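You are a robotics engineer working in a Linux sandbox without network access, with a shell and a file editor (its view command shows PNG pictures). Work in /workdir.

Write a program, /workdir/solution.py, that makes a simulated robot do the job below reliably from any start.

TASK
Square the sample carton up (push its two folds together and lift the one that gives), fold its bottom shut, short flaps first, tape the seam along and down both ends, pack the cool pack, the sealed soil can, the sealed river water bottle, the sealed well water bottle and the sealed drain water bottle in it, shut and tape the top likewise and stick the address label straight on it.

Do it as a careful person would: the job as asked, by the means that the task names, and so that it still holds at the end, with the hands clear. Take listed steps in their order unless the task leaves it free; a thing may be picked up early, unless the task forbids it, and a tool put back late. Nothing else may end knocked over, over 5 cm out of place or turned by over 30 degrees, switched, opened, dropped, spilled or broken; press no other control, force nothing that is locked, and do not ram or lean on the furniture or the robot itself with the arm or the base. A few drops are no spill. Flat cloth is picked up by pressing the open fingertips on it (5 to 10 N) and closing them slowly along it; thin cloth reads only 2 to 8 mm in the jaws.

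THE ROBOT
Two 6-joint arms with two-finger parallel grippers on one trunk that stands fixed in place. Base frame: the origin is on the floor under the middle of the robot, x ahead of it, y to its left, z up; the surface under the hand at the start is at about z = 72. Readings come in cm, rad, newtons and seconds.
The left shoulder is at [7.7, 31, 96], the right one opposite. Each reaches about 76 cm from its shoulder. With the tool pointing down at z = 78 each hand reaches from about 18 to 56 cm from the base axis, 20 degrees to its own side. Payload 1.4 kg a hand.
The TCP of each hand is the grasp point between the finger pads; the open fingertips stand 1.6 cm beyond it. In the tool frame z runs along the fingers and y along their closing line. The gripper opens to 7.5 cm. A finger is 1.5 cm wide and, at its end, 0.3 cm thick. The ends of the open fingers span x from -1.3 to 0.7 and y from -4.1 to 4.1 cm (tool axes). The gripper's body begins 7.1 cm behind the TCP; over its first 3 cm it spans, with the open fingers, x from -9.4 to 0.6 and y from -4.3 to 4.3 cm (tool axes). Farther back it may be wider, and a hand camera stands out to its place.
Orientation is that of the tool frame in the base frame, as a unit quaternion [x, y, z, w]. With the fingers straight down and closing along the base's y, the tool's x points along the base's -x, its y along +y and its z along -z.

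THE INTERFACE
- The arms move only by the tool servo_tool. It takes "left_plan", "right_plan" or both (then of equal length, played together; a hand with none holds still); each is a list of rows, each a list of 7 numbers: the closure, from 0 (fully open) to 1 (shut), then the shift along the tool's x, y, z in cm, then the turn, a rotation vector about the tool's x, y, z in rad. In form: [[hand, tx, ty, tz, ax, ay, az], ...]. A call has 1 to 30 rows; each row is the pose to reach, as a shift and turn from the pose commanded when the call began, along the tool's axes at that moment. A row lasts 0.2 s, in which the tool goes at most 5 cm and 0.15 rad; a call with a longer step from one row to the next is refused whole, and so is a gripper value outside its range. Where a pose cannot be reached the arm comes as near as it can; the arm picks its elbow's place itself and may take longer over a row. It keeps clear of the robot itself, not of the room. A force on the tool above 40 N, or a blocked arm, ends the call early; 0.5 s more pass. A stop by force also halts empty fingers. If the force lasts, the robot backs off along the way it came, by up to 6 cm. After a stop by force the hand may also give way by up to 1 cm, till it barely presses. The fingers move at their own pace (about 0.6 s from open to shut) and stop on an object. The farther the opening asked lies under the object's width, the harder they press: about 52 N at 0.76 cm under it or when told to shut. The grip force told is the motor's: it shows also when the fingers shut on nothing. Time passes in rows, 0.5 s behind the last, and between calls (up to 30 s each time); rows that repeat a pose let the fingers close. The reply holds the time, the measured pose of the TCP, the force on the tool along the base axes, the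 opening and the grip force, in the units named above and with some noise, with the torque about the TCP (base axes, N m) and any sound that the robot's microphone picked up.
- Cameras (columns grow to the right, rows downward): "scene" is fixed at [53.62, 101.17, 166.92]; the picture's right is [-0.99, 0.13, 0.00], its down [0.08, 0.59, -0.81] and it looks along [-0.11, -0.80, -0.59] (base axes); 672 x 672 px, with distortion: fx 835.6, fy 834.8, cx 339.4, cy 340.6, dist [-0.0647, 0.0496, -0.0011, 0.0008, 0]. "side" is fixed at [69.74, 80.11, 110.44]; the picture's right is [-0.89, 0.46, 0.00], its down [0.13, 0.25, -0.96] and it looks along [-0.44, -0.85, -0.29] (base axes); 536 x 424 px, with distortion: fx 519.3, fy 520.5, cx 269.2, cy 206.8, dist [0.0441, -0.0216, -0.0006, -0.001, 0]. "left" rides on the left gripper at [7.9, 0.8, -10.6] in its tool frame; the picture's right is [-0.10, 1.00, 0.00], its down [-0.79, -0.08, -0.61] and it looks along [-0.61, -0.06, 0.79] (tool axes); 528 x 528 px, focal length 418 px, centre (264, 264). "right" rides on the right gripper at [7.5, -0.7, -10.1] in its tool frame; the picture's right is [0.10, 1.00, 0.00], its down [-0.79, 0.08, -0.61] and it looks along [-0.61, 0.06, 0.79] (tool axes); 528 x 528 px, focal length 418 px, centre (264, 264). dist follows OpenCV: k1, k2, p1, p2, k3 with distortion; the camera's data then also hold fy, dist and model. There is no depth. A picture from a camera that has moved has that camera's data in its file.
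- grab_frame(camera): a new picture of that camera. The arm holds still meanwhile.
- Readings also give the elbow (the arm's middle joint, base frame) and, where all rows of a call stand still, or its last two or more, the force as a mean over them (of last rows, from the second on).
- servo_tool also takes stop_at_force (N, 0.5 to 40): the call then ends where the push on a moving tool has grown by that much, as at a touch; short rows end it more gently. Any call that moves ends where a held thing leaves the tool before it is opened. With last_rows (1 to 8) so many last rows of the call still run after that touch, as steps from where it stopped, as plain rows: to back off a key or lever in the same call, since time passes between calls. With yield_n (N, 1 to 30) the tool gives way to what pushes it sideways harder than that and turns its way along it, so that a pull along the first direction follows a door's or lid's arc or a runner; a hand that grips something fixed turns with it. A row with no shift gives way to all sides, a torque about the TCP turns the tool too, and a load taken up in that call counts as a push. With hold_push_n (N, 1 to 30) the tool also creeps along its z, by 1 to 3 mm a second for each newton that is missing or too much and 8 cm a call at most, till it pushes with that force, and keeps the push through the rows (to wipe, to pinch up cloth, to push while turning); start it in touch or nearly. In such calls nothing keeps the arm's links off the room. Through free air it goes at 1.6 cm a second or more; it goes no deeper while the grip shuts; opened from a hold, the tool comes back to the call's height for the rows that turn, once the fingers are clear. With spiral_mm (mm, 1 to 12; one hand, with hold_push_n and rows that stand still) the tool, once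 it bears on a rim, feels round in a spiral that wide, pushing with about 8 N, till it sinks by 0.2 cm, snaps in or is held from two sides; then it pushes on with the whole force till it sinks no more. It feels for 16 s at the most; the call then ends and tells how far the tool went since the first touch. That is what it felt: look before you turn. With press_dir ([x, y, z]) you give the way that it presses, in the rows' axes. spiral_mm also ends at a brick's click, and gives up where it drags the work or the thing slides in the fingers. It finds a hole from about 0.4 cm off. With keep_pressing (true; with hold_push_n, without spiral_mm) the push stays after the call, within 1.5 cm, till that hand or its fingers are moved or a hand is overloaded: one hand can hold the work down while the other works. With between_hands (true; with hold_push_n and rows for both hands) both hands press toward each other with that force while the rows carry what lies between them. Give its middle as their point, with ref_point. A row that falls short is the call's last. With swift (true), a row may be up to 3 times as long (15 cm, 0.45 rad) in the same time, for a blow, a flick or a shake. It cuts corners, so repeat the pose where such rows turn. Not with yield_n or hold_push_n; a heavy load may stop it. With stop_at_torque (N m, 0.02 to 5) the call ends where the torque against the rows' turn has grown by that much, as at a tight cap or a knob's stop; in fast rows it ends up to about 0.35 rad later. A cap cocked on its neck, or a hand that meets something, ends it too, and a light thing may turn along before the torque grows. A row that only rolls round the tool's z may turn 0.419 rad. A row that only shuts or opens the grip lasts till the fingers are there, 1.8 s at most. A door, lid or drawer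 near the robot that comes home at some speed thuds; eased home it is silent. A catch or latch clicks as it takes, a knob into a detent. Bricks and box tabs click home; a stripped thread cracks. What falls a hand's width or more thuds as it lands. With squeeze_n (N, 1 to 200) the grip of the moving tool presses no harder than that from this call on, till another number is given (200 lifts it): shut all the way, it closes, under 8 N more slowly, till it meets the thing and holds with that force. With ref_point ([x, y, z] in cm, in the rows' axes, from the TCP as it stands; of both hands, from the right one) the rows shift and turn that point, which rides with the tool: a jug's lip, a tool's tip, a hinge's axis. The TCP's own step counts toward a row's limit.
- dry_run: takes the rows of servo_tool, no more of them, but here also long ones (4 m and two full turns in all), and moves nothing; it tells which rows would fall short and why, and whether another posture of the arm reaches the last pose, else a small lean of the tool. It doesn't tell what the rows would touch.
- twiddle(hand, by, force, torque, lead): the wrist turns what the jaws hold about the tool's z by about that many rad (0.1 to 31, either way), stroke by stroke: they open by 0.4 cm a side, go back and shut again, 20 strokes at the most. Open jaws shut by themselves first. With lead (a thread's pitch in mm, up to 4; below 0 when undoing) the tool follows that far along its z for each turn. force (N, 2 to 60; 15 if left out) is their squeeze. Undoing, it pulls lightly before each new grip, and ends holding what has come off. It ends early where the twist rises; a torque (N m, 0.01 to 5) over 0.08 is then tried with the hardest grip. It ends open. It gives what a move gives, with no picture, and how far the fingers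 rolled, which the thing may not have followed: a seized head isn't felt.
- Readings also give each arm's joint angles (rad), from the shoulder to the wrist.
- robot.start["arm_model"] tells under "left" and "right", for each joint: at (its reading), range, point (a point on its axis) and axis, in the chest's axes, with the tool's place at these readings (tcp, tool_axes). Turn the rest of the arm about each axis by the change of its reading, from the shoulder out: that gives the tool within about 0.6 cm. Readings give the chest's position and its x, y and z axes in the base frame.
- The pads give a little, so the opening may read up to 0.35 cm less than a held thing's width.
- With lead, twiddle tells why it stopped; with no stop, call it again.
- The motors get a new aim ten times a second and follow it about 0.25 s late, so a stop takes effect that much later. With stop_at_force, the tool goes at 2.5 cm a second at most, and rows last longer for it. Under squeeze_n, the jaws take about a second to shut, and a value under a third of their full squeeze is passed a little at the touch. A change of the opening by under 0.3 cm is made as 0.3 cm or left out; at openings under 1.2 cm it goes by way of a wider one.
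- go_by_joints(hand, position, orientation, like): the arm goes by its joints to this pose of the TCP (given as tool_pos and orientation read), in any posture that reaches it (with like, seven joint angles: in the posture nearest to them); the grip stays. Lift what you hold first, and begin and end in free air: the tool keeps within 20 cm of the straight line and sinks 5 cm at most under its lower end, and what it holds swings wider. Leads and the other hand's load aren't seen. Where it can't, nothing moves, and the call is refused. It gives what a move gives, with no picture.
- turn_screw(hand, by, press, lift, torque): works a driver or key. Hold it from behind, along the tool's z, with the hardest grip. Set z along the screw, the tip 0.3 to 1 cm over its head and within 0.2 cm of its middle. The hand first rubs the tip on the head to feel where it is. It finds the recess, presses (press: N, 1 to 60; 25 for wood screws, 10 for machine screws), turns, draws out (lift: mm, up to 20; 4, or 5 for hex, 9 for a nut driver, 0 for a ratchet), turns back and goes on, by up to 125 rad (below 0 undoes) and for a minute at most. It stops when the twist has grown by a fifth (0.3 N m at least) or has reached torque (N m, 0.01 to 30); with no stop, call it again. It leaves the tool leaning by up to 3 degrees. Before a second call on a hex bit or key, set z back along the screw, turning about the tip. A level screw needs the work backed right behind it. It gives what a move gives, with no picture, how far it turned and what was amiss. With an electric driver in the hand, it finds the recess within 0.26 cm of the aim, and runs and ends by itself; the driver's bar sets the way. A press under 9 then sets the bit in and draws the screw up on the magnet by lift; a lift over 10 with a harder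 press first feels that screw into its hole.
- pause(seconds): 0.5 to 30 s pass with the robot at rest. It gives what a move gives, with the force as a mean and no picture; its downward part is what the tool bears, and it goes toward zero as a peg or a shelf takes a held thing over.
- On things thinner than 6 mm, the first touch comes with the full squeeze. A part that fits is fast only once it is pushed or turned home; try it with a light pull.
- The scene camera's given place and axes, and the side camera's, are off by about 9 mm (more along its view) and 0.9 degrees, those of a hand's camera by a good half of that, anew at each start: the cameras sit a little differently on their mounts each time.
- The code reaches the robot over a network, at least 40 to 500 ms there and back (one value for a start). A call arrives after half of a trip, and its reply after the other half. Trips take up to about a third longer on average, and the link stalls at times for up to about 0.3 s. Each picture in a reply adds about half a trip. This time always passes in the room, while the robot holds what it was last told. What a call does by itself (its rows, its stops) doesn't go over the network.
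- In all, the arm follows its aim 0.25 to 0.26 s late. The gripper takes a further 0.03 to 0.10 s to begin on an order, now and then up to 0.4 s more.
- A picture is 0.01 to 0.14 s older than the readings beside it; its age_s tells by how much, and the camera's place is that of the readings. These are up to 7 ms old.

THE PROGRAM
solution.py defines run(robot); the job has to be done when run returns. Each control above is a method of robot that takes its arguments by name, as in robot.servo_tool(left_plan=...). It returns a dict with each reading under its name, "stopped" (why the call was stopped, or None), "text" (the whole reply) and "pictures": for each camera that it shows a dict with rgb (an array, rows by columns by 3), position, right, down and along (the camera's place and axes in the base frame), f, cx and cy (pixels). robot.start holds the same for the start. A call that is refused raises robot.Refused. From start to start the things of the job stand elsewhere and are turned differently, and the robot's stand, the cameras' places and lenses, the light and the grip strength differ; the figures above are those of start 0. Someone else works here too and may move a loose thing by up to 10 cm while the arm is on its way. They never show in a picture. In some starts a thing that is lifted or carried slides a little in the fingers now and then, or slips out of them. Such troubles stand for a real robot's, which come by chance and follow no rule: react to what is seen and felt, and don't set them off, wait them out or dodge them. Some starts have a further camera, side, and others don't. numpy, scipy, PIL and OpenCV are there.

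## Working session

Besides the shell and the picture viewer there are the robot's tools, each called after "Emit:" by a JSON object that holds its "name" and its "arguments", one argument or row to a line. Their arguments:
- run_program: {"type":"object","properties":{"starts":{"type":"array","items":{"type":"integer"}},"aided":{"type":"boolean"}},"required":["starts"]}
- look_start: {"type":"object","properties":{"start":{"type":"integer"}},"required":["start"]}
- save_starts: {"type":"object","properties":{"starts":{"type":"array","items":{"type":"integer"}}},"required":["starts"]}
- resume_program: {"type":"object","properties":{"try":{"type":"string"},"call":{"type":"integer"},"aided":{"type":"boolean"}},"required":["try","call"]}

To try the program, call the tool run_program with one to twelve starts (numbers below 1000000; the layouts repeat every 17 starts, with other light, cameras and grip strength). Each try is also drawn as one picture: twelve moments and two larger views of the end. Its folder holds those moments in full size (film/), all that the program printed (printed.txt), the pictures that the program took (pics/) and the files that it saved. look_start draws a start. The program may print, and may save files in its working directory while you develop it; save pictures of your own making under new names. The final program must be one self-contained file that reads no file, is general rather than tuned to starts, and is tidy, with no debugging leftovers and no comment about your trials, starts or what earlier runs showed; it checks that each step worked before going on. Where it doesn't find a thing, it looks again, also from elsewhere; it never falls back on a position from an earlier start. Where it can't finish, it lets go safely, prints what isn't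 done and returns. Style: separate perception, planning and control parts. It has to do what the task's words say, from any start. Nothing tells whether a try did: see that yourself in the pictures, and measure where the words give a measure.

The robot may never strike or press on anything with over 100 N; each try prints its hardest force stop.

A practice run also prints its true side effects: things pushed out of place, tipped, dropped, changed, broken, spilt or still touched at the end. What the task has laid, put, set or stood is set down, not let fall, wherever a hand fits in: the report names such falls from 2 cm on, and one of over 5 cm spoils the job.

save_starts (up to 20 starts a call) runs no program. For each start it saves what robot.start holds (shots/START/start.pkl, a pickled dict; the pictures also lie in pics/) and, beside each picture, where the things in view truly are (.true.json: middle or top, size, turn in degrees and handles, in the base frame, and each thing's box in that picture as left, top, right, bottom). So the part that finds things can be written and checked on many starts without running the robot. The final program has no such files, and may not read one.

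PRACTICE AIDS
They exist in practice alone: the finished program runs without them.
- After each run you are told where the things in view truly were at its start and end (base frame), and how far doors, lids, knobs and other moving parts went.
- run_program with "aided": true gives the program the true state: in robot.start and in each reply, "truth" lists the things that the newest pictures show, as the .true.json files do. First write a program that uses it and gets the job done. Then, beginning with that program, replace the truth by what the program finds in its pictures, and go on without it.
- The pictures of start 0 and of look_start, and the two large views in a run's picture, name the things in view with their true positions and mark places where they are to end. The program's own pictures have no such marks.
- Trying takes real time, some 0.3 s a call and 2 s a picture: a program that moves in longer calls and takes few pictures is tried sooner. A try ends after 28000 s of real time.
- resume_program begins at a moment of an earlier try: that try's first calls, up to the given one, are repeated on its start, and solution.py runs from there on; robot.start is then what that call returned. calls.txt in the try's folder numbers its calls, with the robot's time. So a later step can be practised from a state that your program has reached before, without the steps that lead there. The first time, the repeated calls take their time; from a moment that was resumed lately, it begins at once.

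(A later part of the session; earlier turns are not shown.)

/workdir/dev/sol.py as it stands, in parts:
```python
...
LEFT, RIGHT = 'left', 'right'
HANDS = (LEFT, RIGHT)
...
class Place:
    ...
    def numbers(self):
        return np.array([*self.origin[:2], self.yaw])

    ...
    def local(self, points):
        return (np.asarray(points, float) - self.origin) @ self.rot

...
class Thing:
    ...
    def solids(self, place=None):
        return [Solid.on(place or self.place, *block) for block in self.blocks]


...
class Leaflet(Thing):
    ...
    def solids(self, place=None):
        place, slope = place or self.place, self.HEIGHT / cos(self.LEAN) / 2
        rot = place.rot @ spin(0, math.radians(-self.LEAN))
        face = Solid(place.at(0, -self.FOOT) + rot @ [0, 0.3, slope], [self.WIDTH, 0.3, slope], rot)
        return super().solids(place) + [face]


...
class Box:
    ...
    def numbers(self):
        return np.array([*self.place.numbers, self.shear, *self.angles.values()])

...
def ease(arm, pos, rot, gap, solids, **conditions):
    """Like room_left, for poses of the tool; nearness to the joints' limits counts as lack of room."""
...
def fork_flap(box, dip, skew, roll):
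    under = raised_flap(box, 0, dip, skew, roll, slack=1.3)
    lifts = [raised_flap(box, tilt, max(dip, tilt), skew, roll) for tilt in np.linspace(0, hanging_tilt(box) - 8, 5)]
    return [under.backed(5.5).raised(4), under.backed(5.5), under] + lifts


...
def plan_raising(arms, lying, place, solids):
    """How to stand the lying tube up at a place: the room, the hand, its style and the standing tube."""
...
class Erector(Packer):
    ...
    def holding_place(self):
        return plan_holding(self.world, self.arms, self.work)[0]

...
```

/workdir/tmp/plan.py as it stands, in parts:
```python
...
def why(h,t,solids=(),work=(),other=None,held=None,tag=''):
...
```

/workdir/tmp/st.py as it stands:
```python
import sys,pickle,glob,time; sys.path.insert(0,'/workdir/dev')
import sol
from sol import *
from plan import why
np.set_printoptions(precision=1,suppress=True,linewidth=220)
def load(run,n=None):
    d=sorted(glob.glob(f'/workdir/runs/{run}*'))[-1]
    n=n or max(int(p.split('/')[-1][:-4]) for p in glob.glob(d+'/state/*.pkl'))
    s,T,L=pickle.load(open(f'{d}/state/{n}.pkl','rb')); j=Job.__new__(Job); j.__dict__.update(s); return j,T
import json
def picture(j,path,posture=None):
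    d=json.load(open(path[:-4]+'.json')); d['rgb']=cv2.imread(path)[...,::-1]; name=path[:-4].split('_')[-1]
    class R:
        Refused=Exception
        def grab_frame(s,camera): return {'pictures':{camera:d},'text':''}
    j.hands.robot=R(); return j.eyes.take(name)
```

Emit:
{"name": "run_program", "arguments": {
  "starts": [35,39,28,34,24,25,30,33],
  "aided": true
}}

```text
start 35: the program ran to its end; ended at 480 s after 217 calls; force stops 1, the hardest at 43 N; side effects: none; picture: runs/126_start35/film.png
truly, at the start (base frame, cm): sample carton middle [25.0, -15.9, 72.2], turned -125.0 degrees; cool pack middle [39.7, 9.2, 73.2], turned 52.0 degrees; sample carton inside top [21.4, -13.4, 80.3], turned -125.0 degrees; sealed soil can middle [53.3, 19.9, 73.6], turned -119.0 degrees; sealed river water bottle middle [32.0, 12.6, 75.8], turned 25.0 degrees; sealed well water bottle middle [35.2, -3.2, 75.8], turned 62.0 degrees; sealed drain water bottle middle [46.5, -6.7, 75.8], turned 28.0 degrees; address label middle [50.0, 6.5, 79.5], turned -146.0 degrees; sample carton left top flap middle [34.2, -18.0, 72.8], turned to 0.0 degrees (shut 90.0, open 0.0); sample carton front top flap middle [32.6, -21.1, 72.2], turned to 0.0 degrees (shut 90.0, open 0.0); sample carton left wall middle [27.0, -13.0, 72.8], turned to 2.0 degrees (shut 90.0, open 0.0); label feeder middle [51.5, 4.3, 75.7], turned -146.0 degrees; sample carton left bottom flap middle [19.8, -8.1, 72.8], turned to 0.0 degrees (shut 90.0, open 0.0); sample carton back top flap middle [23.5, -34.3, 73.1], turned to 0.0 degrees (shut 90.0, open 0.0); sample carton front bottom flap middle [17.5, -10.7, 72.2], turned to 0.0 degrees (shut 90.0, open 0.0); sample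 carton back wall middle [15.9, -29.1, 73.1], turned to 178.0 degrees (shut 90.0, open 0.0)
truly, at the end (base frame, cm): sample carton middle [34.8, -8.4, 72.2], turned -45.0 degrees; cool pack middle [64.5, 10.7, 73.2], turned -61.0 degrees; sample carton inside top [31.7, -11.5, 80.4], turned -45.0 degrees; sealed soil can middle [53.3, 19.9, 73.6], turned -119.0 degrees; sealed river water bottle middle [38.6, 15.3, 75.8], turned -115.0 degrees; sealed well water bottle middle [44.8, 17.3, 75.8], turned 62.0 degrees; sealed drain water bottle middle [46.9, 23.5, 75.8], turned -91.0 degrees; address label middle [50.0, 6.5, 79.5], turned -146.0 degrees; carton leaflet middle [28.6, -58.8, 85.3], turned -135.0 degrees
truly, parts that move: sample carton left top flap turns from 90 (shut) to 0 (open) degrees: 0 at the start, 0 to 0 on the way, 0 at the end; sample carton front top flap turns from 90 (shut) to 0 (open) degrees: 0 at the start, 0 to 0.2 on the way, 0.2 at the end; sample carton left wall turns from 90 (shut) to 0 (open) degrees: 2 at the start, 2 to 2 on the way, 2 at the end; sample carton left bottom flap turns from 90 (shut) to 0 (open) degrees: 0 at the start, 0 to 0 on the way, 0 at the end; sample carton back top flap turns from 90 (shut) to 0 (open) degrees: 0 at the start, 0 to 0.6 on the way, 0.4 at the end; sample carton front bottom flap turns from 90 (shut) to 0 (open) degrees: 0 at the start, 0 to 0.1 on the way, 0.1 at the end; sample carton back wall turns from 90 (shut) to 0 (open) degrees: 178 at the start, 178 to 178 on the way, 178 at the end; sample carton back bottom flap turns from 90 (shut) to 0 (open) degrees: 0 at the start, 0 to 0.6 on the way, 0.5 at the end

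start 39: the program ran to its end; ended at 816 s after 361 calls; force stops 0; side effects: none; picture: runs/126_start39/film.png
truly, at the start (base frame, cm): sample carton middle [28.4, -18.5, 72.2], turned -131.0 degrees; cool pack middle [40.5, 4.5, 73.2], turned 42.0 degrees; sample carton inside top [25.0, -15.6, 80.3], turned -131.0 degrees; sealed soil can middle [43.3, 16.9, 73.6], turned -41.0 degrees; sealed river water bottle middle [43.6, -6.6, 75.8], turned -33.0 degrees; sealed well water bottle middle [51.0, 10.0, 75.8], turned 111.0 degrees; sealed drain water bottle middle [49.2, 23.2, 75.8], turned 48.0 degrees; address label middle [61.1, -0.7, 79.5], turned -171.0 degrees; sample carton left wall middle [30.7, -15.9, 72.8], turned to 2.0 degrees (shut 90.0, open 0.0); sample carton left bottom flap middle [24.1, -10.1, 72.8], turned to 0.0 degrees (shut 90.0, open 0.0); sample carton front bottom flap middle [21.5, -12.5, 72.2], turned to 0.0 degrees (shut 90.0, open 0.0); sample carton left top flap middle [37.3, -21.6, 72.8], turned to 0.0 degrees (shut 90.0, open 0.0); sample carton front top flap middle [35.2, -24.5, 72.2], turned to 0.0 degrees (shut 90.0, open 0.0); sample carton back wall middle [17.9, -30.6, 73.1], turned to 178.0 degrees (shut 90.0, open 0.0); sample carton back bottom flap middle [11.0, -24.6, 73.1], turned to 0.0 degrees (shut 90.0, open 0.0); sample carton back top flap middle [24.7, -36.6, 73.1], turned to 0.0 degrees (shut 90.0, open 0.0)
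truly, at the end (base frame, cm): sample carton middle [31.7, -23.6, 85.1], turned -53.0 degrees; cool pack middle [66.6, 9.8, 73.2], turned -39.0 degrees; sample carton inside top [38.3, -18.7, 89.6], turned -53.0 degrees; sealed soil can middle [43.3, 16.9, 73.6], turned -41.0 degrees; sealed river water bottle middle [53.4, 16.7, 75.8], turned 68.0 degrees; sealed well water bottle middle [55.4, 10.3, 75.8], turned 10.0 degrees; sealed drain water bottle middle [45.3, 24.9, 73.9], turned 74.0 degrees; address label middle [61.1, -0.7, 79.5], turned -171.0 degrees; carton leaflet middle [28.9, -60.5, 85.3], turned -134.0 degrees; sample carton right bottom flap middle [43.2, -24.9, 89.9], turned to 88.8 degrees (shut 90.0, open 0.0); sample carton front bottom flap middle [34.3, -21.7, 92.7], turned to 52.8 degrees (shut 90.0, open 0.0); sample carton right wall middle [45.5, -28.3, 85.1], turned to 87.6 degrees (shut 90.0, open 0.0); sample carton back bottom flap middle [42.6, -16.2, 92.7], turned to 52.4 degrees (shut 90.0, open 0.0); sample carton right top flap middle [45.5, -28.2, 76.4], turned to 0.8 degrees (shut 90.0, open 0.0); sample carton left bottom flap middle [33.8, -13.0, 89.9], turned to 88.8 degrees (shut 90.0, open 0.0)
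truly, parts that move: sample carton left wall turns from 90 (shut) to 0 (open) degrees: 2 at the start, 2 to 124.6 on the way, 87.6 at the end; sample carton left bottom flap turns from 90 (shut) to 0 (open) degrees: 0 at the start, 0 to 118 on the way, 88.8 at the end; sample carton front bottom flap turns from 90 (shut) to 0 (open) degrees: 0 at the start, -2 to 90.3 on the way, 52.8 at the end; sample carton left top flap turns from 90 (shut) to 0 (open) degrees: 0 at the start, -1.2 to 0 on the way, -1 at the end; sample carton front top flap turns from 90 (shut) to 0 (open) degrees: 0 at the start, -0.7 to 1.4 on the way, 1.3 at the end; sample carton back wall turns from 90 (shut) to 0 (open) degrees: 178 at the start, 55.4 to 178 on the way, 92.4 at the end; sample carton back bottom flap turns from 90 (shut) to 0 (open) degrees: 0 at the start, -3.2 to 90.3 on the way, 52.4 at the end; sample carton back top flap turns from 90 (shut) to 0 (open) degrees: 0 at the start, -0.2 to 0.9 on the way, -0 at the end

start 28: the program ran to its end; ended at 2152 s after 847 calls; force stops 0; side effects: none; picture: runs/126_start28/film.png
truly, at the start (base frame, cm): sample carton middle [24.1, -18.0, 72.2], turned -130.0 degrees; cool pack middle [38.6, -0.6, 73.2], turned -144.0 degrees; sample carton inside top [20.6, -15.1, 80.3], turned -130.0 degrees; sealed soil can middle [51.6, 17.7, 73.6], turned 56.0 degrees; sealed river water bottle middle [35.0, 6.8, 75.8], turned -157.0 degrees; sealed well water bottle middle [37.0, 16.1, 75.8], turned -50.0 degrees; sealed drain water bottle middle [48.5, -13.4, 75.8], turned 138.0 degrees; address label middle [55.1, 6.1, 79.5], turned -159.0 degrees; sample carton left top flap middle [33.0,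 -20.9, 72.8], turned to 0.0 degrees (shut 90.0, open 0.0); sample carton front top flap middle [31.0, -23.8, 72.2], turned to 0.0 degrees (shut 90.0, open 0.0); sample carton left wall middle [26.3, -15.3, 72.8], turned to 2.0 degrees (shut 90.0, open 0.0); sample carton back top flap middle [20.7, -36.1, 73.1], turned to 0.0 degrees (shut 90.0, open 0.0); sample carton left bottom flap middle [19.6, -9.6, 72.8], turned to 0.0 degrees (shut 90.0, open 0.0); sample carton back wall middle [13.7, -30.2, 73.1], turned to 178.0 degrees (shut 90.0, open 0.0); sample carton front bottom flap middle [17.1, -12.1, 72.2], turned to 0.0 degrees (shut 90.0, open 0.0); sample carton back bottom flap middle [6.8, -24.3, 73.1], turned to 0.0 degrees (shut 90.0, open 0.0)
truly, at the end (base frame, cm): sample carton middle [51.5, -10.8, 77.2], turned -55.0 degrees; cool pack middle [47.2, -15.0, 73.9], turned -52.0 degrees; sealed soil can middle [47.3, -15.0, 76.7], turned 43.0 degrees; sealed river water bottle middle [40.4, -8.4, 76.5], turned 139.0 degrees; sealed well water bottle middle [53.1, -21.1, 76.5], turned 119.0 degrees; sealed drain water bottle middle [41.5, -18.3, 76.1], turned -164.0 degrees; address label middle [47.6, -12.8, 82.5], turned -144.0 degrees; carton leaflet middle [24.9, -64.4, 85.3], turned -136.0 degrees; sample carton back top flap middle [41.4, -17.9, 82.3], turned to 89.7 degrees (shut 90.0, open 0.0)
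truly, parts that move: sample carton left top flap turns from 90 (shut) to 0 (open) degrees: 0 at the start, -0.7 to 106.2 on the way, 90 at the end; sample carton front top flap turns from 90 (shut) to 0 (open) degrees: 0 at the start, -2 to 90.3 on the way, 90.3 at the end; sample carton left wall turns from 90 (shut) to 0 (open) degrees: 2 at the start, 2 to 102.5 on the way, 89.7 at the end; sample carton back top flap turns from 90 (shut) to 0 (open) degrees: 0 at the start, -0.5 to 90.3 on the way, 89.7 at the end; sample carton left bottom flap turns from 90 (shut) to 0 (open) degrees: 0 at the start, 0 to 117.5 on the way, 89.7 at the end; sample carton back wall turns from 90 (shut) to 0 (open) degrees: 178 at the start, 77.5 to 178 on the way, 90.3 at the end; sample carton front bottom flap turns from 90 (shut) to 0 (open) degrees: 0 at the start, -5.6 to 90.3 on the way, 90 at the end; sample carton back bottom flap turns from 90 (shut) to 0 (open) degrees: 0 at the start, -3.6 to 90.3 on the way, 90 at the end

start 34: the program ran to its end; ended at 421 s after 184 calls; force stops 0; side effects: none; picture: runs/126_start34/film.png
truly, at the start (base frame, cm): sample carton middle [33.1, -17.5, 72.2], turned -135.0 degrees; cool pack middle [42.3, 8.6, 73.2], turned 6.0 degrees; sample carton inside top [29.9, -14.4, 80.3], turned -135.0 degrees; sealed soil can middle [56.1, 17.0, 73.6], turned 168.0 degrees; sealed river water bottle middle [47.8, 19.6, 75.8], turned -160.0 degrees; sealed well water bottle middle [51.8, 4.6, 75.8], turned -162.0 degrees; sealed drain water bottle middle [63.6, 8.0, 75.8], turned 31.0 degrees; address label middle [61.7, -6.6, 79.5], turned -135.0 degrees; sample carton left bottom flap middle [29.4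, -8.9, 72.8], turned to 0.0 degrees (shut 90.0, open 0.0); sample carton left wall middle [35.6, -15.1, 72.8], turned to 2.0 degrees (shut 90.0, open 0.0); sample carton front bottom flap middle [26.6, -11.1, 72.2], turned to 0.0 degrees (shut 90.0, open 0.0); sample carton left top flap middle [41.8, -21.2, 72.8], turned to 0.0 degrees (shut 90.0, open 0.0); sample carton front top flap middle [39.5, -24.0, 72.2], turned to 0.0 degrees (shut 90.0, open 0.0); sample carton back bottom flap middle [15.3, -22.4, 73.1], turned to 0.0 degrees (shut 90.0, open 0.0); sample carton back wall middle [21.8, -28.8, 73.1], turned to 178.0 degrees (shut 90.0, open 0.0); sample carton right bottom flap middle [13.1, -25.1, 72.5], turned to -0.0 degrees (shut 90.0, open 0.0)
truly, at the end (base frame, cm): sample carton middle [40.8, -1.0, 72.2], turned -80.0 degrees; cool pack middle [69.9, -26.1, 73.2], turned 20.0 degrees; sample carton inside top [36.4, -1.8, 80.3], turned -80.0 degrees; sealed soil can middle [56.1, 17.0, 73.6], turned 168.0 degrees; sealed river water bottle middle [47.8, 19.6, 75.8], turned -160.0 degrees; sealed well water bottle middle [54.2, 10.1, 75.8], turned -163.0 degrees; sealed drain water bottle middle [63.6, 8.0, 75.8], turned 31.0 degrees; address label middle [61.7, -6.6, 79.5], turned -135.0 degrees; carton leaflet middle [31.6, -64.1, 85.3], turned -135.0 degrees
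truly, parts that move: sample carton left bottom flap turns from 90 (shut) to 0 (open) degrees: 0 at the start, 0 to 0 on the way, 0 at the end; sample carton left wall turns from 90 (shut) to 0 (open) degrees: 2 at the start, 2 to 119.3 on the way, 28.6 at the end; sample carton front bottom flap turns from 90 (shut) to 0 (open) degrees: 0 at the start, 0 to 0.3 on the way, 0.3 at the end; sample carton left top flap turns from 90 (shut) to 0 (open) degrees: 0 at the start, 0 to 0 on the way, 0 at the end; sample carton front top flap turns from 90 (shut) to 0 (open) degrees: 0 at the start, 0 to 0.1 on the way, 0.1 at the end; sample carton back bottom flap turns from 90 (shut) to 0 (open) degrees: 0 at the start, 0 to 1.7 on the way, 1.7 at the end; sample carton back wall turns from 90 (shut) to 0 (open) degrees: 178 at the start, 60.7 to 178 on the way, 151.4 at the end; sample carton right bottom flap turns from 90 (shut) to 0 (open) degrees: -0 at the start, -0.4 to -0 on the way, -0.4 at the end

start 24: the program ran to its end; ended at 535 s after 222 calls; force stops 0; side effects: none; picture: runs/126_start24/film.png
truly, at the start (base frame, cm): sample carton middle [36.3, 14.1, 72.2], turned -70.0 degrees; cool pack middle [31.0, 35.9, 73.2], turned -28.0 degrees; sample carton inside top [32.1, 12.6, 80.3], turned -70.0 degrees; sealed soil can middle [43.6, 46.7, 73.6], turned -84.0 degrees; sealed river water bottle middle [56.0, 19.3, 75.8], turned 133.0 degrees; sealed well water bottle middle [48.2, 33.5, 75.8], turned 167.0 degrees; sealed drain water bottle middle [55.4, 54.7, 75.8], turned 44.0 degrees; address label middle [58.8, 42.0, 79.5], turned -82.0 degrees; sample carton back bottom flap middle [33.1, -4.0, 73.1], turned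 to 0.0 degrees (shut 90.0, open 0.0); sample carton front bottom flap middle [27.7, 11.0, 72.2], turned to 0.0 degrees (shut 90.0, open 0.0); sample carton right bottom flap middle [34.6, -7.2, 72.5], turned to -0.0 degrees (shut 90.0, open 0.0); sample carton left bottom flap middle [26.9, 14.5, 72.8], turned to 0.0 degrees (shut 90.0, open 0.0); sample carton back wall middle [41.7, -1.0, 73.1], turned to 178.0 degrees (shut 90.0, open 0.0); sample carton right wall middle [42.9, -4.3, 72.5], turned to 2.0 degrees (shut 90.0, open 0.0); sample carton left wall middle [35.2, 17.4, 72.8], turned to 2.0 degrees (shut 90.0, open 0.0); sample carton back top flap middle [50.3, 2.1, 73.1], turned to 0.0 degrees (shut 90.0, open 0.0)
truly, at the end (base frame, cm): sample carton middle [50.0, 12.2, 72.2], turned -122.0 degrees; cool pack middle [31.0, 35.9, 73.2], turned -28.0 degrees; sample carton inside top [46.2, 14.6, 80.3], turned -122.0 degrees; sealed soil can middle [43.6, 46.7, 73.6], turned -84.0 degrees; sealed river water bottle middle [66.4, 25.7, 75.8], turned 133.0 degrees; sealed well water bottle middle [48.2, 33.5, 75.8], turned 169.0 degrees; sealed drain water bottle middle [55.4, 54.7, 75.8], turned 44.0 degrees; address label middle [58.8, 42.0, 79.5], turned -82.0 degrees; collection vial middle [32.8, -63.5, 77.3], turned -90.0 degrees; collection vial middle [32.8, -67.5, 77.3], turned -90.0 degrees; collection vial middle [32.8, -71.5, 77.3], turned -90.0 degrees; collection vial middle [32.8, -75.5, 77.3], turned -90.0 degrees
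truly, parts that move: sample carton back bottom flap turns from 90 (shut) to 0 (open) degrees: 0 at the start, 0 to 1.6 on the way, 1.6 at the end; sample carton front bottom flap turns from 90 (shut) to 0 (open) degrees: 0 at the start, 0 to 0.4 on the way, 0.3 at the end; sample carton right bottom flap turns from 90 (shut) to 0 (open) degrees: -0 at the start, -0.2 to -0 on the way, -0.2 at the end; sample carton left bottom flap turns from 90 (shut) to 0 (open) degrees: 0 at the start, 0 to 0 on the way, 0 at the end; sample carton back wall turns from 90 (shut) to 0 (open) degrees: 178 at the start, 66.1 to 178 on the way, 138.6 at the end; sample carton right wall turns from 90 (shut) to 0 (open) degrees: 2 at the start, 2 to 113.9 on the way, 41.4 at the end; sample carton left wall turns from 90 (shut) to 0 (open) degrees: 2 at the start, 2 to 113.9 on the way, 41.4 at the end; sample carton back top flap turns from 90 (shut) to 0 (open) degrees: 0 at the start, 0 to 0 on the way, 0 at the end

start 25: the program ran to its end; ended at 750 s after 336 calls; force stops 0; side effects: none; picture: runs/126_start25/film.png
truly, at the start (base frame, cm): sample carton middle [33.1, -17.5, 72.2], turned -135.0 degrees; cool pack middle [44.6, -4.0, 73.2], turned -26.0 degrees; sample carton inside top [29.9, -14.4, 80.3], turned -135.0 degrees; sealed soil can middle [56.5, 21.6, 73.6], turned -83.0 degrees; sealed river water bottle middle [69.4, 1.2, 75.8], turned -135.0 degrees; sealed well water bottle middle [52.5, -15.4, 75.8], turned 141.0 degrees; sealed drain water bottle middle [66.1, 10.2, 75.8], turned -12.0 degrees; address label middle [61.7, -6.6, 79.5], turned -135.0 degrees; sample carton left wall middle [35.6, -15.1, 72.8], turned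 to 2.0 degrees (shut 90.0, open 0.0); sample carton left top flap middle [41.8, -21.2, 72.8], turned to 0.0 degrees (shut 90.0, open 0.0); sample carton front top flap middle [39.5, -24.0, 72.2], turned to 0.0 degrees (shut 90.0, open 0.0); sample carton left bottom flap middle [29.4, -8.9, 72.8], turned to 0.0 degrees (shut 90.0, open 0.0); sample carton front bottom flap middle [26.6, -11.1, 72.2], turned to 0.0 degrees (shut 90.0, open 0.0); sample carton back wall middle [21.8, -28.8, 73.1], turned to 178.0 degrees (shut 90.0, open 0.0); sample carton back top flap middle [28.2, -35.3, 73.1], turned to 0.0 degrees (shut 90.0, open 0.0); sample carton back bottom flap middle [15.3, -22.4, 73.1], turned to 0.0 degrees (shut 90.0, open 0.0)
truly, at the end (base frame, cm): sample carton middle [37.7, -23.5, 85.1], turned -59.0 degrees; cool pack middle [55.6, 9.3, 73.2], turned -81.0 degrees; sample carton inside top [44.7, -19.3, 89.6], turned -59.0 degrees; sealed soil can middle [56.5, 21.6, 73.6], turned -83.0 degrees; sealed river water bottle middle [69.4, 1.2, 75.8], turned -135.0 degrees; sealed well water bottle middle [24.1, -51.1, 75.8], turned -139.0 degrees; sealed drain water bottle middle [66.1, 10.2, 75.8], turned -12.0 degrees; address label middle [61.7, -6.6, 79.5], turned -135.0 degrees; sample carton front bottom flap middle [37.6, -23.6, 94.3], turned to -1.4 degrees (shut 90.0, open 0.0); carton leaflet middle [31.6, -64.1, 85.3], turned -135.0 degrees; sample carton right bottom flap middle [48.9, -26.0, 90.1], turned to 85.6 degrees (shut 90.0, open 0.0); sample carton right wall middle [50.9, -29.6, 85.1], turned to 87.5 degrees (shut 90.0, open 0.0); sample carton back bottom flap middle [52.1, -15.6, 94.3], turned to -1.3 degrees (shut 90.0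, open 0.0); sample carton left bottom flap middle [40.7, -13.0, 91.1], turned to 71.8 degrees (shut 90.0, open 0.0); sample carton right top flap middle [50.9, -29.5, 76.4], turned to 1.1 degrees (shut 90.0, open 0.0)
truly, parts that move: sample carton left wall turns from 90 (shut) to 0 (open) degrees: 2 at the start, 2 to 118.6 on the way, 87.5 at the end; sample carton left top flap turns from 90 (shut) to 0 (open) degrees: 0 at the start, -1.2 to 0 on the way, -1.1 at the end; sample carton front top flap turns from 90 (shut) to 0 (open) degrees: 0 at the start, -0.7 to 0.8 on the way, 0.4 at the end; sample carton left bottom flap turns from 90 (shut) to 0 (open) degrees: 0 at the start, 0 to 139.1 on the way, 71.8 at the end; sample carton front bottom flap turns from 90 (shut) to 0 (open) degrees: 0 at the start, -2.6 to 0.3 on the way, -1.4 at the end; sample carton back wall turns from 90 (shut) to 0 (open) degrees: 178 at the start, 61.5 to 178 on the way, 92.5 at the end; sample carton back top flap turns from 90 (shut) to 0 (open) degrees: 0 at the start, -0.9 to 1.2 on the way, 1.2 at the end; sample carton back bottom flap turns from 90 (shut) to 0 (open) degrees: 0 at the start, -7 to 3.5 on the way, -1.3 at the end

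start 30: the program ran to its end; ended at 2095 s after 845 calls; force stops 0; side effects: none; picture: runs/126_start30/film.png
truly, at the start (base frame, cm): sample carton middle [31.7, -10.8, 72.2], turned -141.0 degrees; cool pack middle [55.3, 1.4, 73.2], turned 131.0 degrees; sample carton inside top [28.9, -7.3, 80.3], turned -141.0 degrees; sealed soil can middle [67.9, 5.7, 73.6], turned -47.0 degrees; sealed river water bottle middle [56.0, 13.1, 75.8], turned 147.0 degrees; sealed well water bottle middle [43.2, 4.4, 75.8], turned 36.0 degrees; sealed drain water bottle middle [62.4, 9.9, 75.8], turned -55.0 degrees; address label middle [62.9, -14.1, 79.5], turned -115.0 degrees; sample carton front bottom flap middle [26.0, -3.7, 72.2], turned to 0.0 degrees (shut 90.0, open 0.0); sample carton left bottom flap middle [29.0, -1.8, 72.8], turned to 0.0 degrees (shut 90.0, open 0.0); sample carton left wall middle [34.5, -8.6, 72.8], turned to 2.0 degrees (shut 90.0, open 0.0); sample carton back bottom flap middle [13.5, -13.7, 73.1], turned to 0.0 degrees (shut 90.0, open 0.0); sample carton back wall middle [19.2, -20.8, 73.1], turned to 178.0 degrees (shut 90.0, open 0.0); sample carton left top flap middle [39.9, -15.4, 72.8], turned to 0.0 degrees (shut 90.0, open 0.0); sample carton front top flap middle [37.4, -17.9, 72.2], turned to 0.0 degrees (shut 90.0, open 0.0); sample carton back top flap middle [25.0, -27.9, 73.1], turned to 0.0 degrees (shut 90.0, open 0.0)
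truly, at the end (base frame, cm): sample carton middle [48.3, -11.6, 77.2], turned -55.0 degrees; cool pack middle [42.4, -16.9, 73.9], turned -55.0 degrees; sample carton inside top [41.6, -16.2, 72.8], turned -55.0 degrees; sealed soil can middle [41.4, -16.1, 76.7], turned -100.0 degrees; sealed river water bottle middle [36.3, -9.3, 76.5], turned -65.0 degrees; sealed well water bottle middle [46.6, -24.2, 76.5], turned -108.0 degrees; sealed drain water bottle middle [37.3, -19.6, 76.1], turned -18.0 degrees; address label middle [43.4, -14.3, 82.5], turned -143.0 degrees; carton leaflet middle [36.5, -59.3, 85.3], turned -137.0 degrees; sample carton right top flap middle [46.0, -22.5, 81.9], turned to 90.0 degrees (shut 90.0, open 0.0); sample carton back top flap middle [38.2, -18.6, 82.3], turned to 89.8 degrees (shut 90.0, open 0.0)
truly, parts that move: sample carton front bottom flap turns from 90 (shut) to 0 (open) degrees: 0 at the start, -4.7 to 90.3 on the way, 90 at the end; sample carton left bottom flap turns from 90 (shut) to 0 (open) degrees: 0 at the start, 0 to 133.4 on the way, 89.7 at the end; sample carton left wall turns from 90 (shut) to 0 (open) degrees: 2 at the start, 2 to 117.3 on the way, 89.8 at the end; sample carton back bottom flap turns from 90 (shut) to 0 (open) degrees: 0 at the start, -1.5 to 90.3 on the way, 90 at the end; sample carton back wall turns from 90 (shut) to 0 (open) degrees: 178 at the start, 62.7 to 178 on the way, 90.2 at the end; sample carton left top flap turns from 90 (shut) to 0 (open) degrees: 0 at the start, -1.3 to 107.1 on the way, 90 at the end; sample carton front top flap turns from 90 (shut) to 0 (open) degrees: 0 at the start, -2.5 to 90.3 on the way, 90.3 at the end; sample carton back top flap turns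 from 90 (shut) to 0 (open) degrees: 0 at the start, -1.5 to 90.3 on the way, 89.8 at the end

start 33: the program ran to its end; ended at 1909 s after 830 calls; force stops 0; side effects: none; picture: runs/126_start33/film.png
truly, at the start (base frame, cm): sample carton middle [32.5, -26.8, 72.2], turned -164.0 degrees; cool pack middle [40.4, -4.4, 73.2], turned -159.0 degrees; sample carton inside top [31.3, -22.5, 80.3], turned -164.0 degrees; sealed soil can middle [58.6, 8.6, 73.6], turned -2.0 degrees; sealed river water bottle middle [53.4, -2.9, 75.8], turned -11.0 degrees; sealed well water bottle middle [48.3, 11.4, 75.8], turned 51.0 degrees; sealed drain water bottle middle [65.2, 0.4, 75.8], turned 105.0 degrees; address label middle [58.2, -15.4, 79.5], turned -120.0 degrees; sample carton left wall middle [35.9, -25.8, 72.8], turned to 2.0 degrees (shut 90.0, open 0.0); sample carton left top flap middle [38.3, -34.3, 72.8], turned to 0.0 degrees (shut 90.0, open 0.0); sample carton front top flap middle [35.0, -35.6, 72.2], turned to 0.0 degrees (shut 90.0, open 0.0); sample carton left bottom flap middle [33.6, -17.4, 72.8], turned to 0.0 degrees (shut 90.0, open 0.0); sample carton front bottom flap middle [30.1, -18.0, 72.2], turned to 0.0 degrees (shut 90.0, open 0.0); sample carton back wall middle [17.1, -31.1, 73.1], turned to 178.0 degrees (shut 90.0, open 0.0); sample carton back top flap middle [19.6, -39.9, 73.1], turned to 0.0 degrees (shut 90.0, open 0.0); sample carton back bottom flap middle [14.7, -22.3, 73.1], turned to 0.0 degrees (shut 90.0, open 0.0)
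truly, at the end (base frame, cm): sample carton middle [44.5, -14.7, 77.2], turned -57.0 degrees; cool pack middle [37.5, -18.5, 73.9], turned 126.0 degrees; sample carton inside top [37.7, -19.1, 72.8], turned -57.0 degrees; sealed soil can middle [37.5, -19.2, 76.7], turned 21.0 degrees; sealed river water bottle middle [32.4, -11.9, 76.5], turned 92.0 degrees; sealed well water bottle middle [42.8, -27.0, 76.5], turned -6.0 degrees; sealed drain water bottle middle [33.2, -22.7, 76.1], turned -83.0 degrees; address label middle [40.5, -16.2, 82.5], turned -145.0 degrees; carton leaflet middle [31.6, -71.2, 85.3], turned -135.0 degrees; sample carton right top flap middle [41.9, -25.5, 81.9], turned to 90.0 degrees (shut 90.0, open 0.0); sample carton right wall middle [44.1, -28.9, 77.2], turned to 89.8 degrees (shut 90.0, open 0.0); sample carton back top flap middle [34.3, -21.4, 82.3], turned to 89.8 degrees (shut 90.0, open 0.0); sample carton back wall middle [30.9, -23.6, 77.2], turned to 90.2 degrees (shut 90.0, open 0.0)
truly, parts that move: sample carton left wall turns from 90 (shut) to 0 (open) degrees: 2 at the start, 2 to 118.2 on the way, 89.8 at the end; sample carton left top flap turns from 90 (shut) to 0 (open) degrees: 0 at the start, -1.2 to 107.4 on the way, 90 at the end; sample carton front top flap turns from 90 (shut) to 0 (open) degrees: 0 at the start, -0.9 to 90.3 on the way, 90.3 at the end; sample carton left bottom flap turns from 90 (shut) to 0 (open) degrees: 0 at the start, 0 to 115.4 on the way, 89.7 at the end; sample carton front bottom flap turns from 90 (shut) to 0 (open) degrees: 0 at the start, -5.5 to 90.3 on the way, 90 at the end; sample carton back wall turns from 90 (shut) to 0 (open) degrees: 178 at the start, 61.8 to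 178 on the way, 90.2 at the end; sample carton back top flap turns from 90 (shut) to 0 (open) degrees: 0 at the start, -0.8 to 90.3 on the way, 89.8 at the end; sample carton back bottom flap turns from 90 (shut) to 0 (open) degrees: 0 at the start, -3.6 to 90.3 on the way, 90 at the end
```

```bash
cd /workdir; dev/summ 126 170; cat dev/lq
```

```text
--- 126_start24: 1@45 2@75 3@122 3@197 end@222 
Setback while trying to square the carton up: a way is out of reach
Setback while trying to stand it up: the flap is not in the fingers
Setback while trying to stand it up: the flap is not in the fingers
Setback while trying to stand it up: the flap is not in the fingers
Setback while trying to stand it up: a way is out of reach
== checkpoint 197 3 stand it up FAILED cpu=5 t=480
Not done: stand it up; fold the short bottom flaps; fold the long bottom flaps; tape the bottom; turn the box over; pack the samples; fold the short top flaps; fold the l
--- 126_start25: 1@43 2@86 3@138 4@199 5@247 5@325 end@336 
Setback while trying to stand it up: the flap is not in the fingers
Setback while trying to stand it up: the flap is not in the fingers
Setback while trying to fold the long bottom flaps: left hand out of reach, approached as far as the arm can
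Setback while trying to fold the long bottom flaps: left hand out of reach, approached as far as the arm can
Setback while trying to fold the long bottom flaps: left hand out of reach, approached as far as the arm can
Setback while trying to fold the long bottom flaps: left hand out of reach, approached as far as the arm can
== checkpoint 325 5 fold the long bottom flaps FAILED cpu=2 t=726
Not done: fold the long bottom flaps; tape the bottom; turn the box over; pack the samples; fold the short top flaps; fold the long top flaps; tape the top; take the labe
--- 126_start28: 1@44 2@113 3@163 4@226 5@275 6@303 7@396 8@428 9@577 10@612 11@640 12@765 13@791 14@823 15@841 end@847 
Setback while trying to stand it up: the flap is not in the fingers
Setback while trying to stand it up: the flap is not in the fingers
Setback while trying to tape the top: the hand cannot bear down
The carton is packed, taped and labelled.
--- 126_start30: 1@45 2@117 3@158 4@236 5@285 6@313 7@404 8@433 9@592 10@626 11@654 12@776 13@792 14@823 15@839 end@845 
Setback while trying to stand it up: the flap is not in the fingers
Setback while trying to stand it up: the flap is not in the fingers
Setback while trying to stand it up: the flap is not in the fingers
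Setback while trying to tape the top: the hand cannot bear down
The carton is packed, taped and labelled.
--- 126_start33: 1@43 2@133 3@176 4@225 5@275 6@304 7@399 8@432 9@564 10@600 11@629 12@771 13@786 14@820 15@824 end@830 
Setback while trying to stand it up: the flap is not in the fingers
Setback while trying to stand it up: the flap is not in the fingers
Setback while trying to tape the top: the carton is not to be seen as expected
The carton is packed, taped and labelled.
--- 126_start34: 1@44 2@91 3@131 3@179 end@184 
Setback while trying to stand it up: the flap is not in the fingers
Setback while trying to stand it up: right hand out of reach, approached as far as the arm can
Setback while trying to stand it up: the flap is not in the fingers
Setback while trying to stand it up: no room to stand the carton up
== checkpoint 179 3 stand it up FAILED cpu=4 t=413
Not done: stand it up; fold the short bottom flaps; fold the long bottom flaps; tape the bottom; turn the box over; pack the samples; fold the short top flaps; fold the l
--- 126_start35: 1@46 2@118 2@195 end@217 
Setback while trying to square the carton up: stopped in row 12 (right hand): the force on the tool passed its limit at 43 N (the readings are from after the stop); the c
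Setback while trying to square the carton up: a pose is out of reach
Setback while trying to square the carton up: a pose is out of reach
Setback while trying to square the carton up: a pose is out of reach
== checkpoint 195 2 square the carton up FAILED cpu=6 t=438
Not done: square the carton up; stand it up; fold the short bottom flaps; fold the long bottom flaps; tape the bottom; turn the box over; pack the samples; fold the short
--- 126_start39: 1@44 2@102 3@164 4@177 5@225 6@254 6@333 end@361 
MOVED drain water bottle 0.8541666865348816 [ 1.9  3.5 -0. ]
Setback while trying to square the carton up: the drain water bottle is not to be seen
Setback while trying to tape the bottom: a pose is out of reach
Setback while trying to tape the bottom: a pose is out of reach
Setback while trying to tape the bottom: the hand cannot bear down
Setback while trying to tape the bottom: the hand cannot bear down
== checkpoint 333 6 tape the bottom FAILED cpu=4 t=760
Not done: tape the bottom; turn the box over; pack the samples; fold the short top flaps; fold the long top flaps; tape the top; take the label; stick the label on; put t
#!/bin/bash
# quiet log: hide uneventful single-hand moves
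grep -v "^#[^|]*e-\?0\.[0-9],-\?0\.[0-9],-\?0\.[0-9] a[0-3] g[0-9.]* $" /workdir/runs/$1/log.txt | cut -c1-${3:-190} | tail -${2:-100}
```

```bash
cd /workdir; for s in 24 30; do echo == $s; awk '/^== checkpoint.* 3 square/{f=1} f' runs/126_start$s/log.txt | grep "raise_by_flap\|box\|  T \|Setback" | head -24 | cut -c1-170; done
```

```text
== 24
#127 raise_by_flap:2721 R 44,4,94 e-0.0,-0.1,0.1 a0 g2.5 
   T [47.6, 11.0, 72.2] yaw -119 tilt 0 | Bw=146 Lw=34 Rw=34
#128 raise_by_flap:2721 R 48,3,96 e0.1,-0.2,0.2 a0 g1.9 
#129 raise_by_flap:2722 R 48,3,96 e0.1,-0.2,0.1 a0 g0.0 
Setback while trying to stand it up: the flap is not in the fingers
   box  [  47.7   11.6 -117.2   31.8   -1.5    3.6    3.4    1.9] err [ 0.1  0.6  1.8 -2.1 -1.5  3.6  3.4  1.9] (np.float64(0.9128440366972477), 2)
#144 raise_by_flap:2721 R 43,5,92 e0.0,-0.1,-0.1 a0 g2.5 
   T [49.0, 11.3, 72.2] yaw -122 tilt 0 | Bb=2 Bw=155 Lw=25 Rw=25
#145 raise_by_flap:2721 R 47,3,94 e0.2,-0.1,0.2 a0 g1.9 
#146 raise_by_flap:2722 R 47,3,94 e0.2,-0.1,0.2 a0 g0.0 
Setback while trying to stand it up: the flap is not in the fingers
   box  [  49.1   11.7 -120.7   24.4   -1.7    3.     3.8    1.8] err [ 0.1  0.4  1.3 -1.  -1.7  3.   3.8  1.8] (np.float64(0.9134199134199135), 2)
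   T [49.4, 11.9, 72.2] yaw -121 tilt 0 | Bw=138 Lw=42 Rw=42
   box  [  49.7   12.9 -120.5   39.9   -0.8    1.3    2.5   -0.9] err [ 0.3  0.9  0.5 -2.3 -0.8  1.3  2.5 -0.9] (np.float64(0.6965699208443272), 2)
#174 raise_by_flap:2721 L 45,4,94 e-0.0,0.1,-0.1 a0 g2.5 
   T [49.8, 11.9, 72.2] yaw -122 tilt 0 | Bw=151 Lw=29 Rw=29
#175 raise_by_flap:2721 L 48,2,95 e-0.1,-0.0,0.0 a0 g1.8 
#176 raise_by_flap:2722 L 48,2,95 e-0.1,-0.0,0.0 a0 g0.0 
Setback while trying to stand it up: the flap is not in the fingers
   box  [  49.8   12.2 -120.5   27.4   -2.4    3.4    4.    -0.8] err [ 0.   0.3  1.5 -1.9 -2.4  3.4  4.  -0.8] (np.float64(0.9757281553398058), 2)
   T [50.1, 12.5, 72.2] yaw -122 tilt 0 | Bw=139 Lw=41 Rw=41
Setback while trying to stand it up: a way is out of reach
Not done: stand it up; fold the short bottom flaps; fold the long bottom flaps; tape the bottom; turn the box over; pack the samples; fold the short top flaps; fold the l
== 30
#163 raise_by_flap:2721 R 47,-13,95 e-0.0,-0.1,-0.1 a0 g2.5 
   T [48.1, -5.4, 72.2] yaw -111 tilt 0 | Bb=2 Bw=144 Lw=36
#164 raise_by_flap:2721 R 51,-14,96 e-0.1,-0.1,-0.0 a0 g1.9 
#165 raise_by_flap:2722 R 51,-14,96 e-0.0,-0.1,-0.0 a0 g0.0 
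Setback while trying to stand it up: the flap is not in the fingers
   T [48.1, -5.4, 72.2] yaw -111 tilt 0 | Rw=36
   box  [  48.2   -4.2 -110.    35.9   -0.2    3.9    1.4    0.5] err [ 0.1  1.2  1.  -0.3 -0.2  3.9  1.4  0.5] (np.float64(0.9511450381679389), 3)
#184 raise_by_flap:2721 R 45,-13,93 e0.0,-0.1,-0.0 a0 g2.5 
   T [48.4, -3.4, 72.2] yaw -106 tilt 0 | Bw=152 Lw=28
#185 raise_by_flap:2721 R 49,-14,94 e0.0,-0.1,0.0 a0 g1.9 
#186 raise_by_flap:2722 R 49,-14,94 e0.1,0.0,0.1 a0 g0.0 
Setback while trying to stand it up: the flap is not in the fingers
   box  [  48.4   -2.4 -104.6   29.4    0.1    5.3    1.     1.9] err [-0.   1.   1.4  1.   0.1  5.3  1.   1.9] (np.float64(0.9139072847682119), 2)
   T [48.4, -3.4, 72.2] yaw -106 tilt 0 | Rw=28
#199 raise_by_flap:2721 R 45,-12,91 e0.0,-0.1,-0.0 a0 g2.5 
   T [48.9, -2.7, 72.2] yaw -105 tilt 0 | Bw=154 Lw=26
#200 raise_by_flap:2721 R 48,-13,93 e-0.0,-0.1,-0.1 a0 g1.9 
#201 raise_by_flap:2722 R 48,-13,93 e0.0,-0.1,-0.0 a0 g0.0 
Setback while trying to stand it up: the flap is not in the fingers
   box  [  48.8   -2.  -103.6   23.8   -2.     4.5    1.7    2.1] err [-0.1  0.7  1.4 -2.3 -2.   4.5  1.7  2.1] (np.float64(0.7535934291581109), 2)
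   T [48.9, -2.7, 72.2] yaw -105 tilt 0 | Rw=26
   T [49.3, -2.1, 72.2] yaw -108 tilt 0 | Bw=87 Lw=93 Rw=93
   T [48.7, -3.4, 72.5] yaw -109 tilt 1 | Bw=67 Lw=113 Rt=-2 Rw=113
   T [49.3, -2.1, 72.2] yaw -108 tilt 0 | Bw=128 Lw=52 Rw=52
```

```bash
cd /workdir/tmp; sed -n '/^== checkpoint 158/,/Setback/p' ../runs/126_start30/log.txt | cut -c1-150; grep -B4 "checkpoint 158" ../runs/126_start30/log.txt | cut -c1-170; cat > f1.py <<'EOF'
from st import *
for run,n in (('126_start30',158),('126_start24',122),('126_start25',138),('126_start28',163),('126_start33',176),('126_start34',131),('126_start39',164),('123_start20',166)):
    j,T=load(run,n); w=j.world; lying=w.carton; r=plan_raising(j.arms,lying,j.holding_place(),w.solids(lying)); c=T['carton']
    d=lying.place.local(np.array(c['centre']))
    print(run,lying.numbers[:4],'true-local',d,'yaw',c['yaw'],[T[k]['now'] for k in ('carton left wall','carton right wall') if k in T],round(r[0],1),r[1:3])
EOF
python3 f1.py
```

```text
== checkpoint 158 3 square the carton up  cpu=2 t=406
#160 approach:2292 R 29,-7,89 e-0.0,-0.1,-0.1 a0 g7.5 
#163 raise_by_flap:2721 R 47,-13,95 e-0.0,-0.1,-0.1 a0 g2.5 
   T [48.1, -5.4, 72.2] yaw -111 tilt 0 | Bb=2 Bw=144 Lw=36
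#164 raise_by_flap:2721 R 51,-14,96 e-0.1,-0.1,-0.0 a0 g1.9 
#165 raise_by_flap:2722 R 51,-14,96 e-0.0,-0.1,-0.0 a0 g0.0 
Setback while trying to stand it up: the flap is not in the fingers
#155 look_at:2334 R 22,-15,109 e-0.0,0.1,-0.3 a1 g7.5 
#157 look_at:2334 L 43,13,108 e-0.0,0.0,-0.3 a1 g7.5 
   box  [  47.4   -4.8 -107.1   47.9   -2.3    1.5    1.2   -0.5] err [ 0.1  1.   1.9 -0.7 -2.3  1.5  1.2 -0.5] (np.float64(0.7261029411764706), 3)
   off leafl[1.6 0.8 1.9] addre[0.1 1.4 1.2] tape [2.3 0.1 3.6] soil [-0.6  1.3  0. ] drain[-0.4  1.3  0. ]
== checkpoint 158 3 square the carton up  cpu=2 t=406
126_start30 [  47.4   -4.8 -107.1   47.9] true-local [1.  0.2 0.2] yaw -109.0 [48.6, 48.6] 1.0 ('right', (60, 0, -90))
126_start24 [  46.2   10.8 -112.4   42.9] true-local [0.3 0.  0.2] yaw -113.0 [44.6, 44.6] 0.8 ('right', (60, 25, -90))
126_start25 [ 39.3  -8.3 -69.6  51.7] true-local [0.2 0.8 0.2] yaw -70.0 [50.4, 50.4] 1.5 ('right', (60, 25, 90))
126_start28 [ 37.5  -5.8 -64.9  38.7] true-local [-0.1  1.1  0.2] yaw -64.0 [36.3, 36.3] -0.2 ('right', (60, 25, 90))
126_start33 [  46.4    6.1 -100.9   57.3] true-local [-0.7  0.1  0.2] yaw -100.0 [54.7, 54.7] 2.0 ('right', (60, 25, -90))
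126_start34 [ 39.   -3.9 -69.6  49.2] true-local [0.2 0.1 0.2] yaw -70.0 [47.5, 47.5] 1.2 ('right', (60, 25, 90))
126_start39 [ 41.2  -5.9 -71.4  45.5] true-local [-0.1 -0.3  0.2] yaw -69.0 [48.4, 48.4] 0.7 ('right', (48, 25, 90))
123_start20 [  46.5    9.2 -115.    67.4] true-local [-0.  -1.2  0.2] yaw -114.0 [63.9, 63.9] 2.8 ('right', (48, 25, -90))
```

```bash
cd /workdir/tmp; cat > f2.py <<'EOF'
from st import *
for run,n in (('126_start30',158),('126_start24',122),('126_start25',138),('126_start28',163),('126_start33',176),('126_start34',131),('126_start39',164)):
    j,T=load(run,n); w=j.world; lying=w.carton; so=w.solids(lying); print(run,lying.numbers[:4],'F',j.flat_place.numbers)
    for h in HANDS:
      for dip in (35,48):
        out=[]
        for skew in (0,25,-25,45,-45):
          for roll in (90,-90):
            way=fork_flap(lying,dip,skew,roll); r=ease(j.arms[h],*(np.array([getattr(t,k) for t in way]) for k in('pos','rot','gap')),so)
            out.append((round(r.min().item(),1),skew,roll,int(r.argmin()),round(r[2:].min().item(),1)))
        out.sort(reverse=True); print('  ',h,dip,out[:3])
        if h==RIGHT and dip==48: why(h,fork_flap(lying,dip,*out[0][1:3])[out[0][3]],so)
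EOF
python3 f2.py
```

```text
126_start30 [  47.4   -4.8 -107.1   47.9] F [  45.1   -6.3 -105. ]
   left 35 [(4.4, -45, -90, 2, 4.4), (3.7, -25, -90, 0, 3.8), (1.2, -45, 90, 1, 2.8)]
   left 48 [(3.1, -45, -90, 3, 3.1), (2.2, -45, 90, 2, 2.2), (2.0, -25, -90, 3, 2.0)]
   right 35 [(2.6, 0, -90, 1, 3.2), (1.7, 25, -90, 1, 2.6), (0.4, 45, -90, 1, 1.6)]
   right 48 [(2.5, 0, -90, 1, 4.8), (1.4, 25, -90, 1, 4.7), (1.3, 45, -90, 1, 3.5)]
     {'trunk': 2.5, 'all': 2.5} [ 66.  22. 117.  35. 132.  -9.]
126_start24 [  46.2   10.8 -112.4   42.9] F [  45.9   11.5 -111. ]
   left 35 [(3.2, -45, -90, 3, 3.2), (1.1, -25, -90, 1, 2.0), (-0.1, 0, -90, 1, 0.9)]
   left 48 [(3.3, -25, -90, 1, 4.2), (2.8, -45, -90, 2, 2.8), (0.9, 0, -90, 1, 2.5)]
   right 35 [(-0.0, 25, -90, 1, 1.2), (-1.3, 45, -90, 1, 0.1), (-1.3, 0, -90, 0, -0.6)]
   right 48 [(-0.5, 25, -90, 1, 2.0), (-0.6, 0, -90, 7, -0.6), (-0.8, 45, -90, 1, 2.2)]
     {'trunk': -0.5, 'all': -0.5} [ 77.  33. 104.  17. 132. -10.]
126_start25 [ 39.3  -8.3 -69.6  51.7] F [ 38.6  -8.5 -69. ]
   left 35 [(-1.2, -45, 90, 1, 1.0), (-3.1, -25, 90, 1, -0.3), (-6.3, -45, -90, 0, -5.2)]
   left 48 [(-0.5, -25, 90, 1, -0.3), (-1.6, -45, 90, 1, 1.0), (-10.6, -45, -90, 0, -9.6)]
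   right 35 [(3.5, 45, 90, 3, 3.5), (2.2, 25, 90, 3, 2.2), (-1.4, -25, -90, 1, -0.0)]
   right 48 [(4.1, 45, 90, 1, 4.5), (2.0, 25, 90, 1, 3.9), (-0.6, 0, -90, 1, -0.3)]
     {} [-24.  22. 139.  35.  33.  18.]
126_start28 [ 37.5  -5.8 -64.9  38.7] F [ 36.4  -6.9 -63. ]
   left 35 [(-2.8, -45, 90, 1, -1.4), (-3.4, -25, 90, 1, -0.3), (-10.1, -45, -90, 0, -8.5)]
   left 48 [(-2.1, -25, 90, 1, -0.1), (-2.3, -45, 90, 1, 0.6), (-14.3, -45, -90, 0, -13.1)]
   right 35 [(1.7, 45, 90, 3, 1.7), (0.4, 25, 90, 3, 0.4), (-2.3, -25, -90, 3, -2.3)]
   right 48 [(2.3, 25, 90, 1, 2.7), (1.9, 45, 90, 2, 1.9), (-0.5, 0, 90, 1, -0.4)]
     {'trunk': 2.3, 'all': 2.3} [-20.   4. 158.   7.  43.  39.]
126_start33 [  46.4    6.1 -100.9   57.3] F [  45.1    1.1 -117. ]
   left 35 [(3.8, -45, -90, 1, 4.2), (2.1, -25, -90, 1, 4.7), (1.5, -45, 90, 1, 2.6)]
   left 48 [(4.8, -45, -90, 3, 4.8), (3.2, -25, -90, 3, 3.2), (2.5, -45, 90, 2, 2.5)]
   right 35 [(2.2, 0, -90, 1, 3.2), (1.8, 25, -90, 1, 3.9), (1.2, 45, -90, 1, 3.2)]
   right 48 [(2.7, 0, -90, 1, 3.2), (2.1, 25, -90, 1, 4.2), (1.9, 45, -90, 1, 3.2)]
     {'trunk': 2.7, 'all': 2.7} [ 73.  36.  90.  47. 132.  -8.]
126_start34 [ 39.   -3.9 -69.6  49.2] F [ 38.6  -6.5 -69. ]
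   left 35 [(-1.3, -45, 90, 1, 0.5), (-1.6, -25, 90, 1, 0.9), (-7.1, -45, -90, 0, -5.9)]
   left 48 [(-0.9, -25, 90, 1, 1.3), (-2.0, -45, 90, 1, 0.7), (-11.4, -45, -90, 0, -10.3)]
   right 35 [(3.0, 45, 90, 3, 3.0), (-0.5, 25, 90, 1, 0.6), (-0.8, 0, -90, 1, 0.4)]
   right 48 [(4.0, 45, 90, 1, 4.1), (1.7, 25, 90, 1, 2.4), (-0.0, 0, 90, 3, -0.0)]
     {} [-14.  17. 148.  16.  32.  36.]
126_start39 [ 41.2  -5.9 -71.4  45.5] F [ 40.1  -6.5 -69. ]
   left 35 [(0.0, -25, 90, 1, 1.6), (-0.9, -45, 90, 1, 0.7), (-7.4, -45, -90, 0, -6.5)]
   left 48 [(0.0, -25, 90, 1, 1.6), (-0.1, -45, 90, 1, 2.3), (-11.6, -45, -90, 0, -10.8)]
   right 35 [(3.6, 45, 90, 3, 3.6), (1.8, 25, 90, 1, 2.6), (-0.1, -25, -90, 3, -0.1)]
   right 48 [(3.4, 45, 90, 2, 3.4), (3.2, 25, 90, 1, 4.5), (0.1, 25, -90, 1, 0.7)]
     {} [ -7.  28. 148.  -9.  33.  53.]
```

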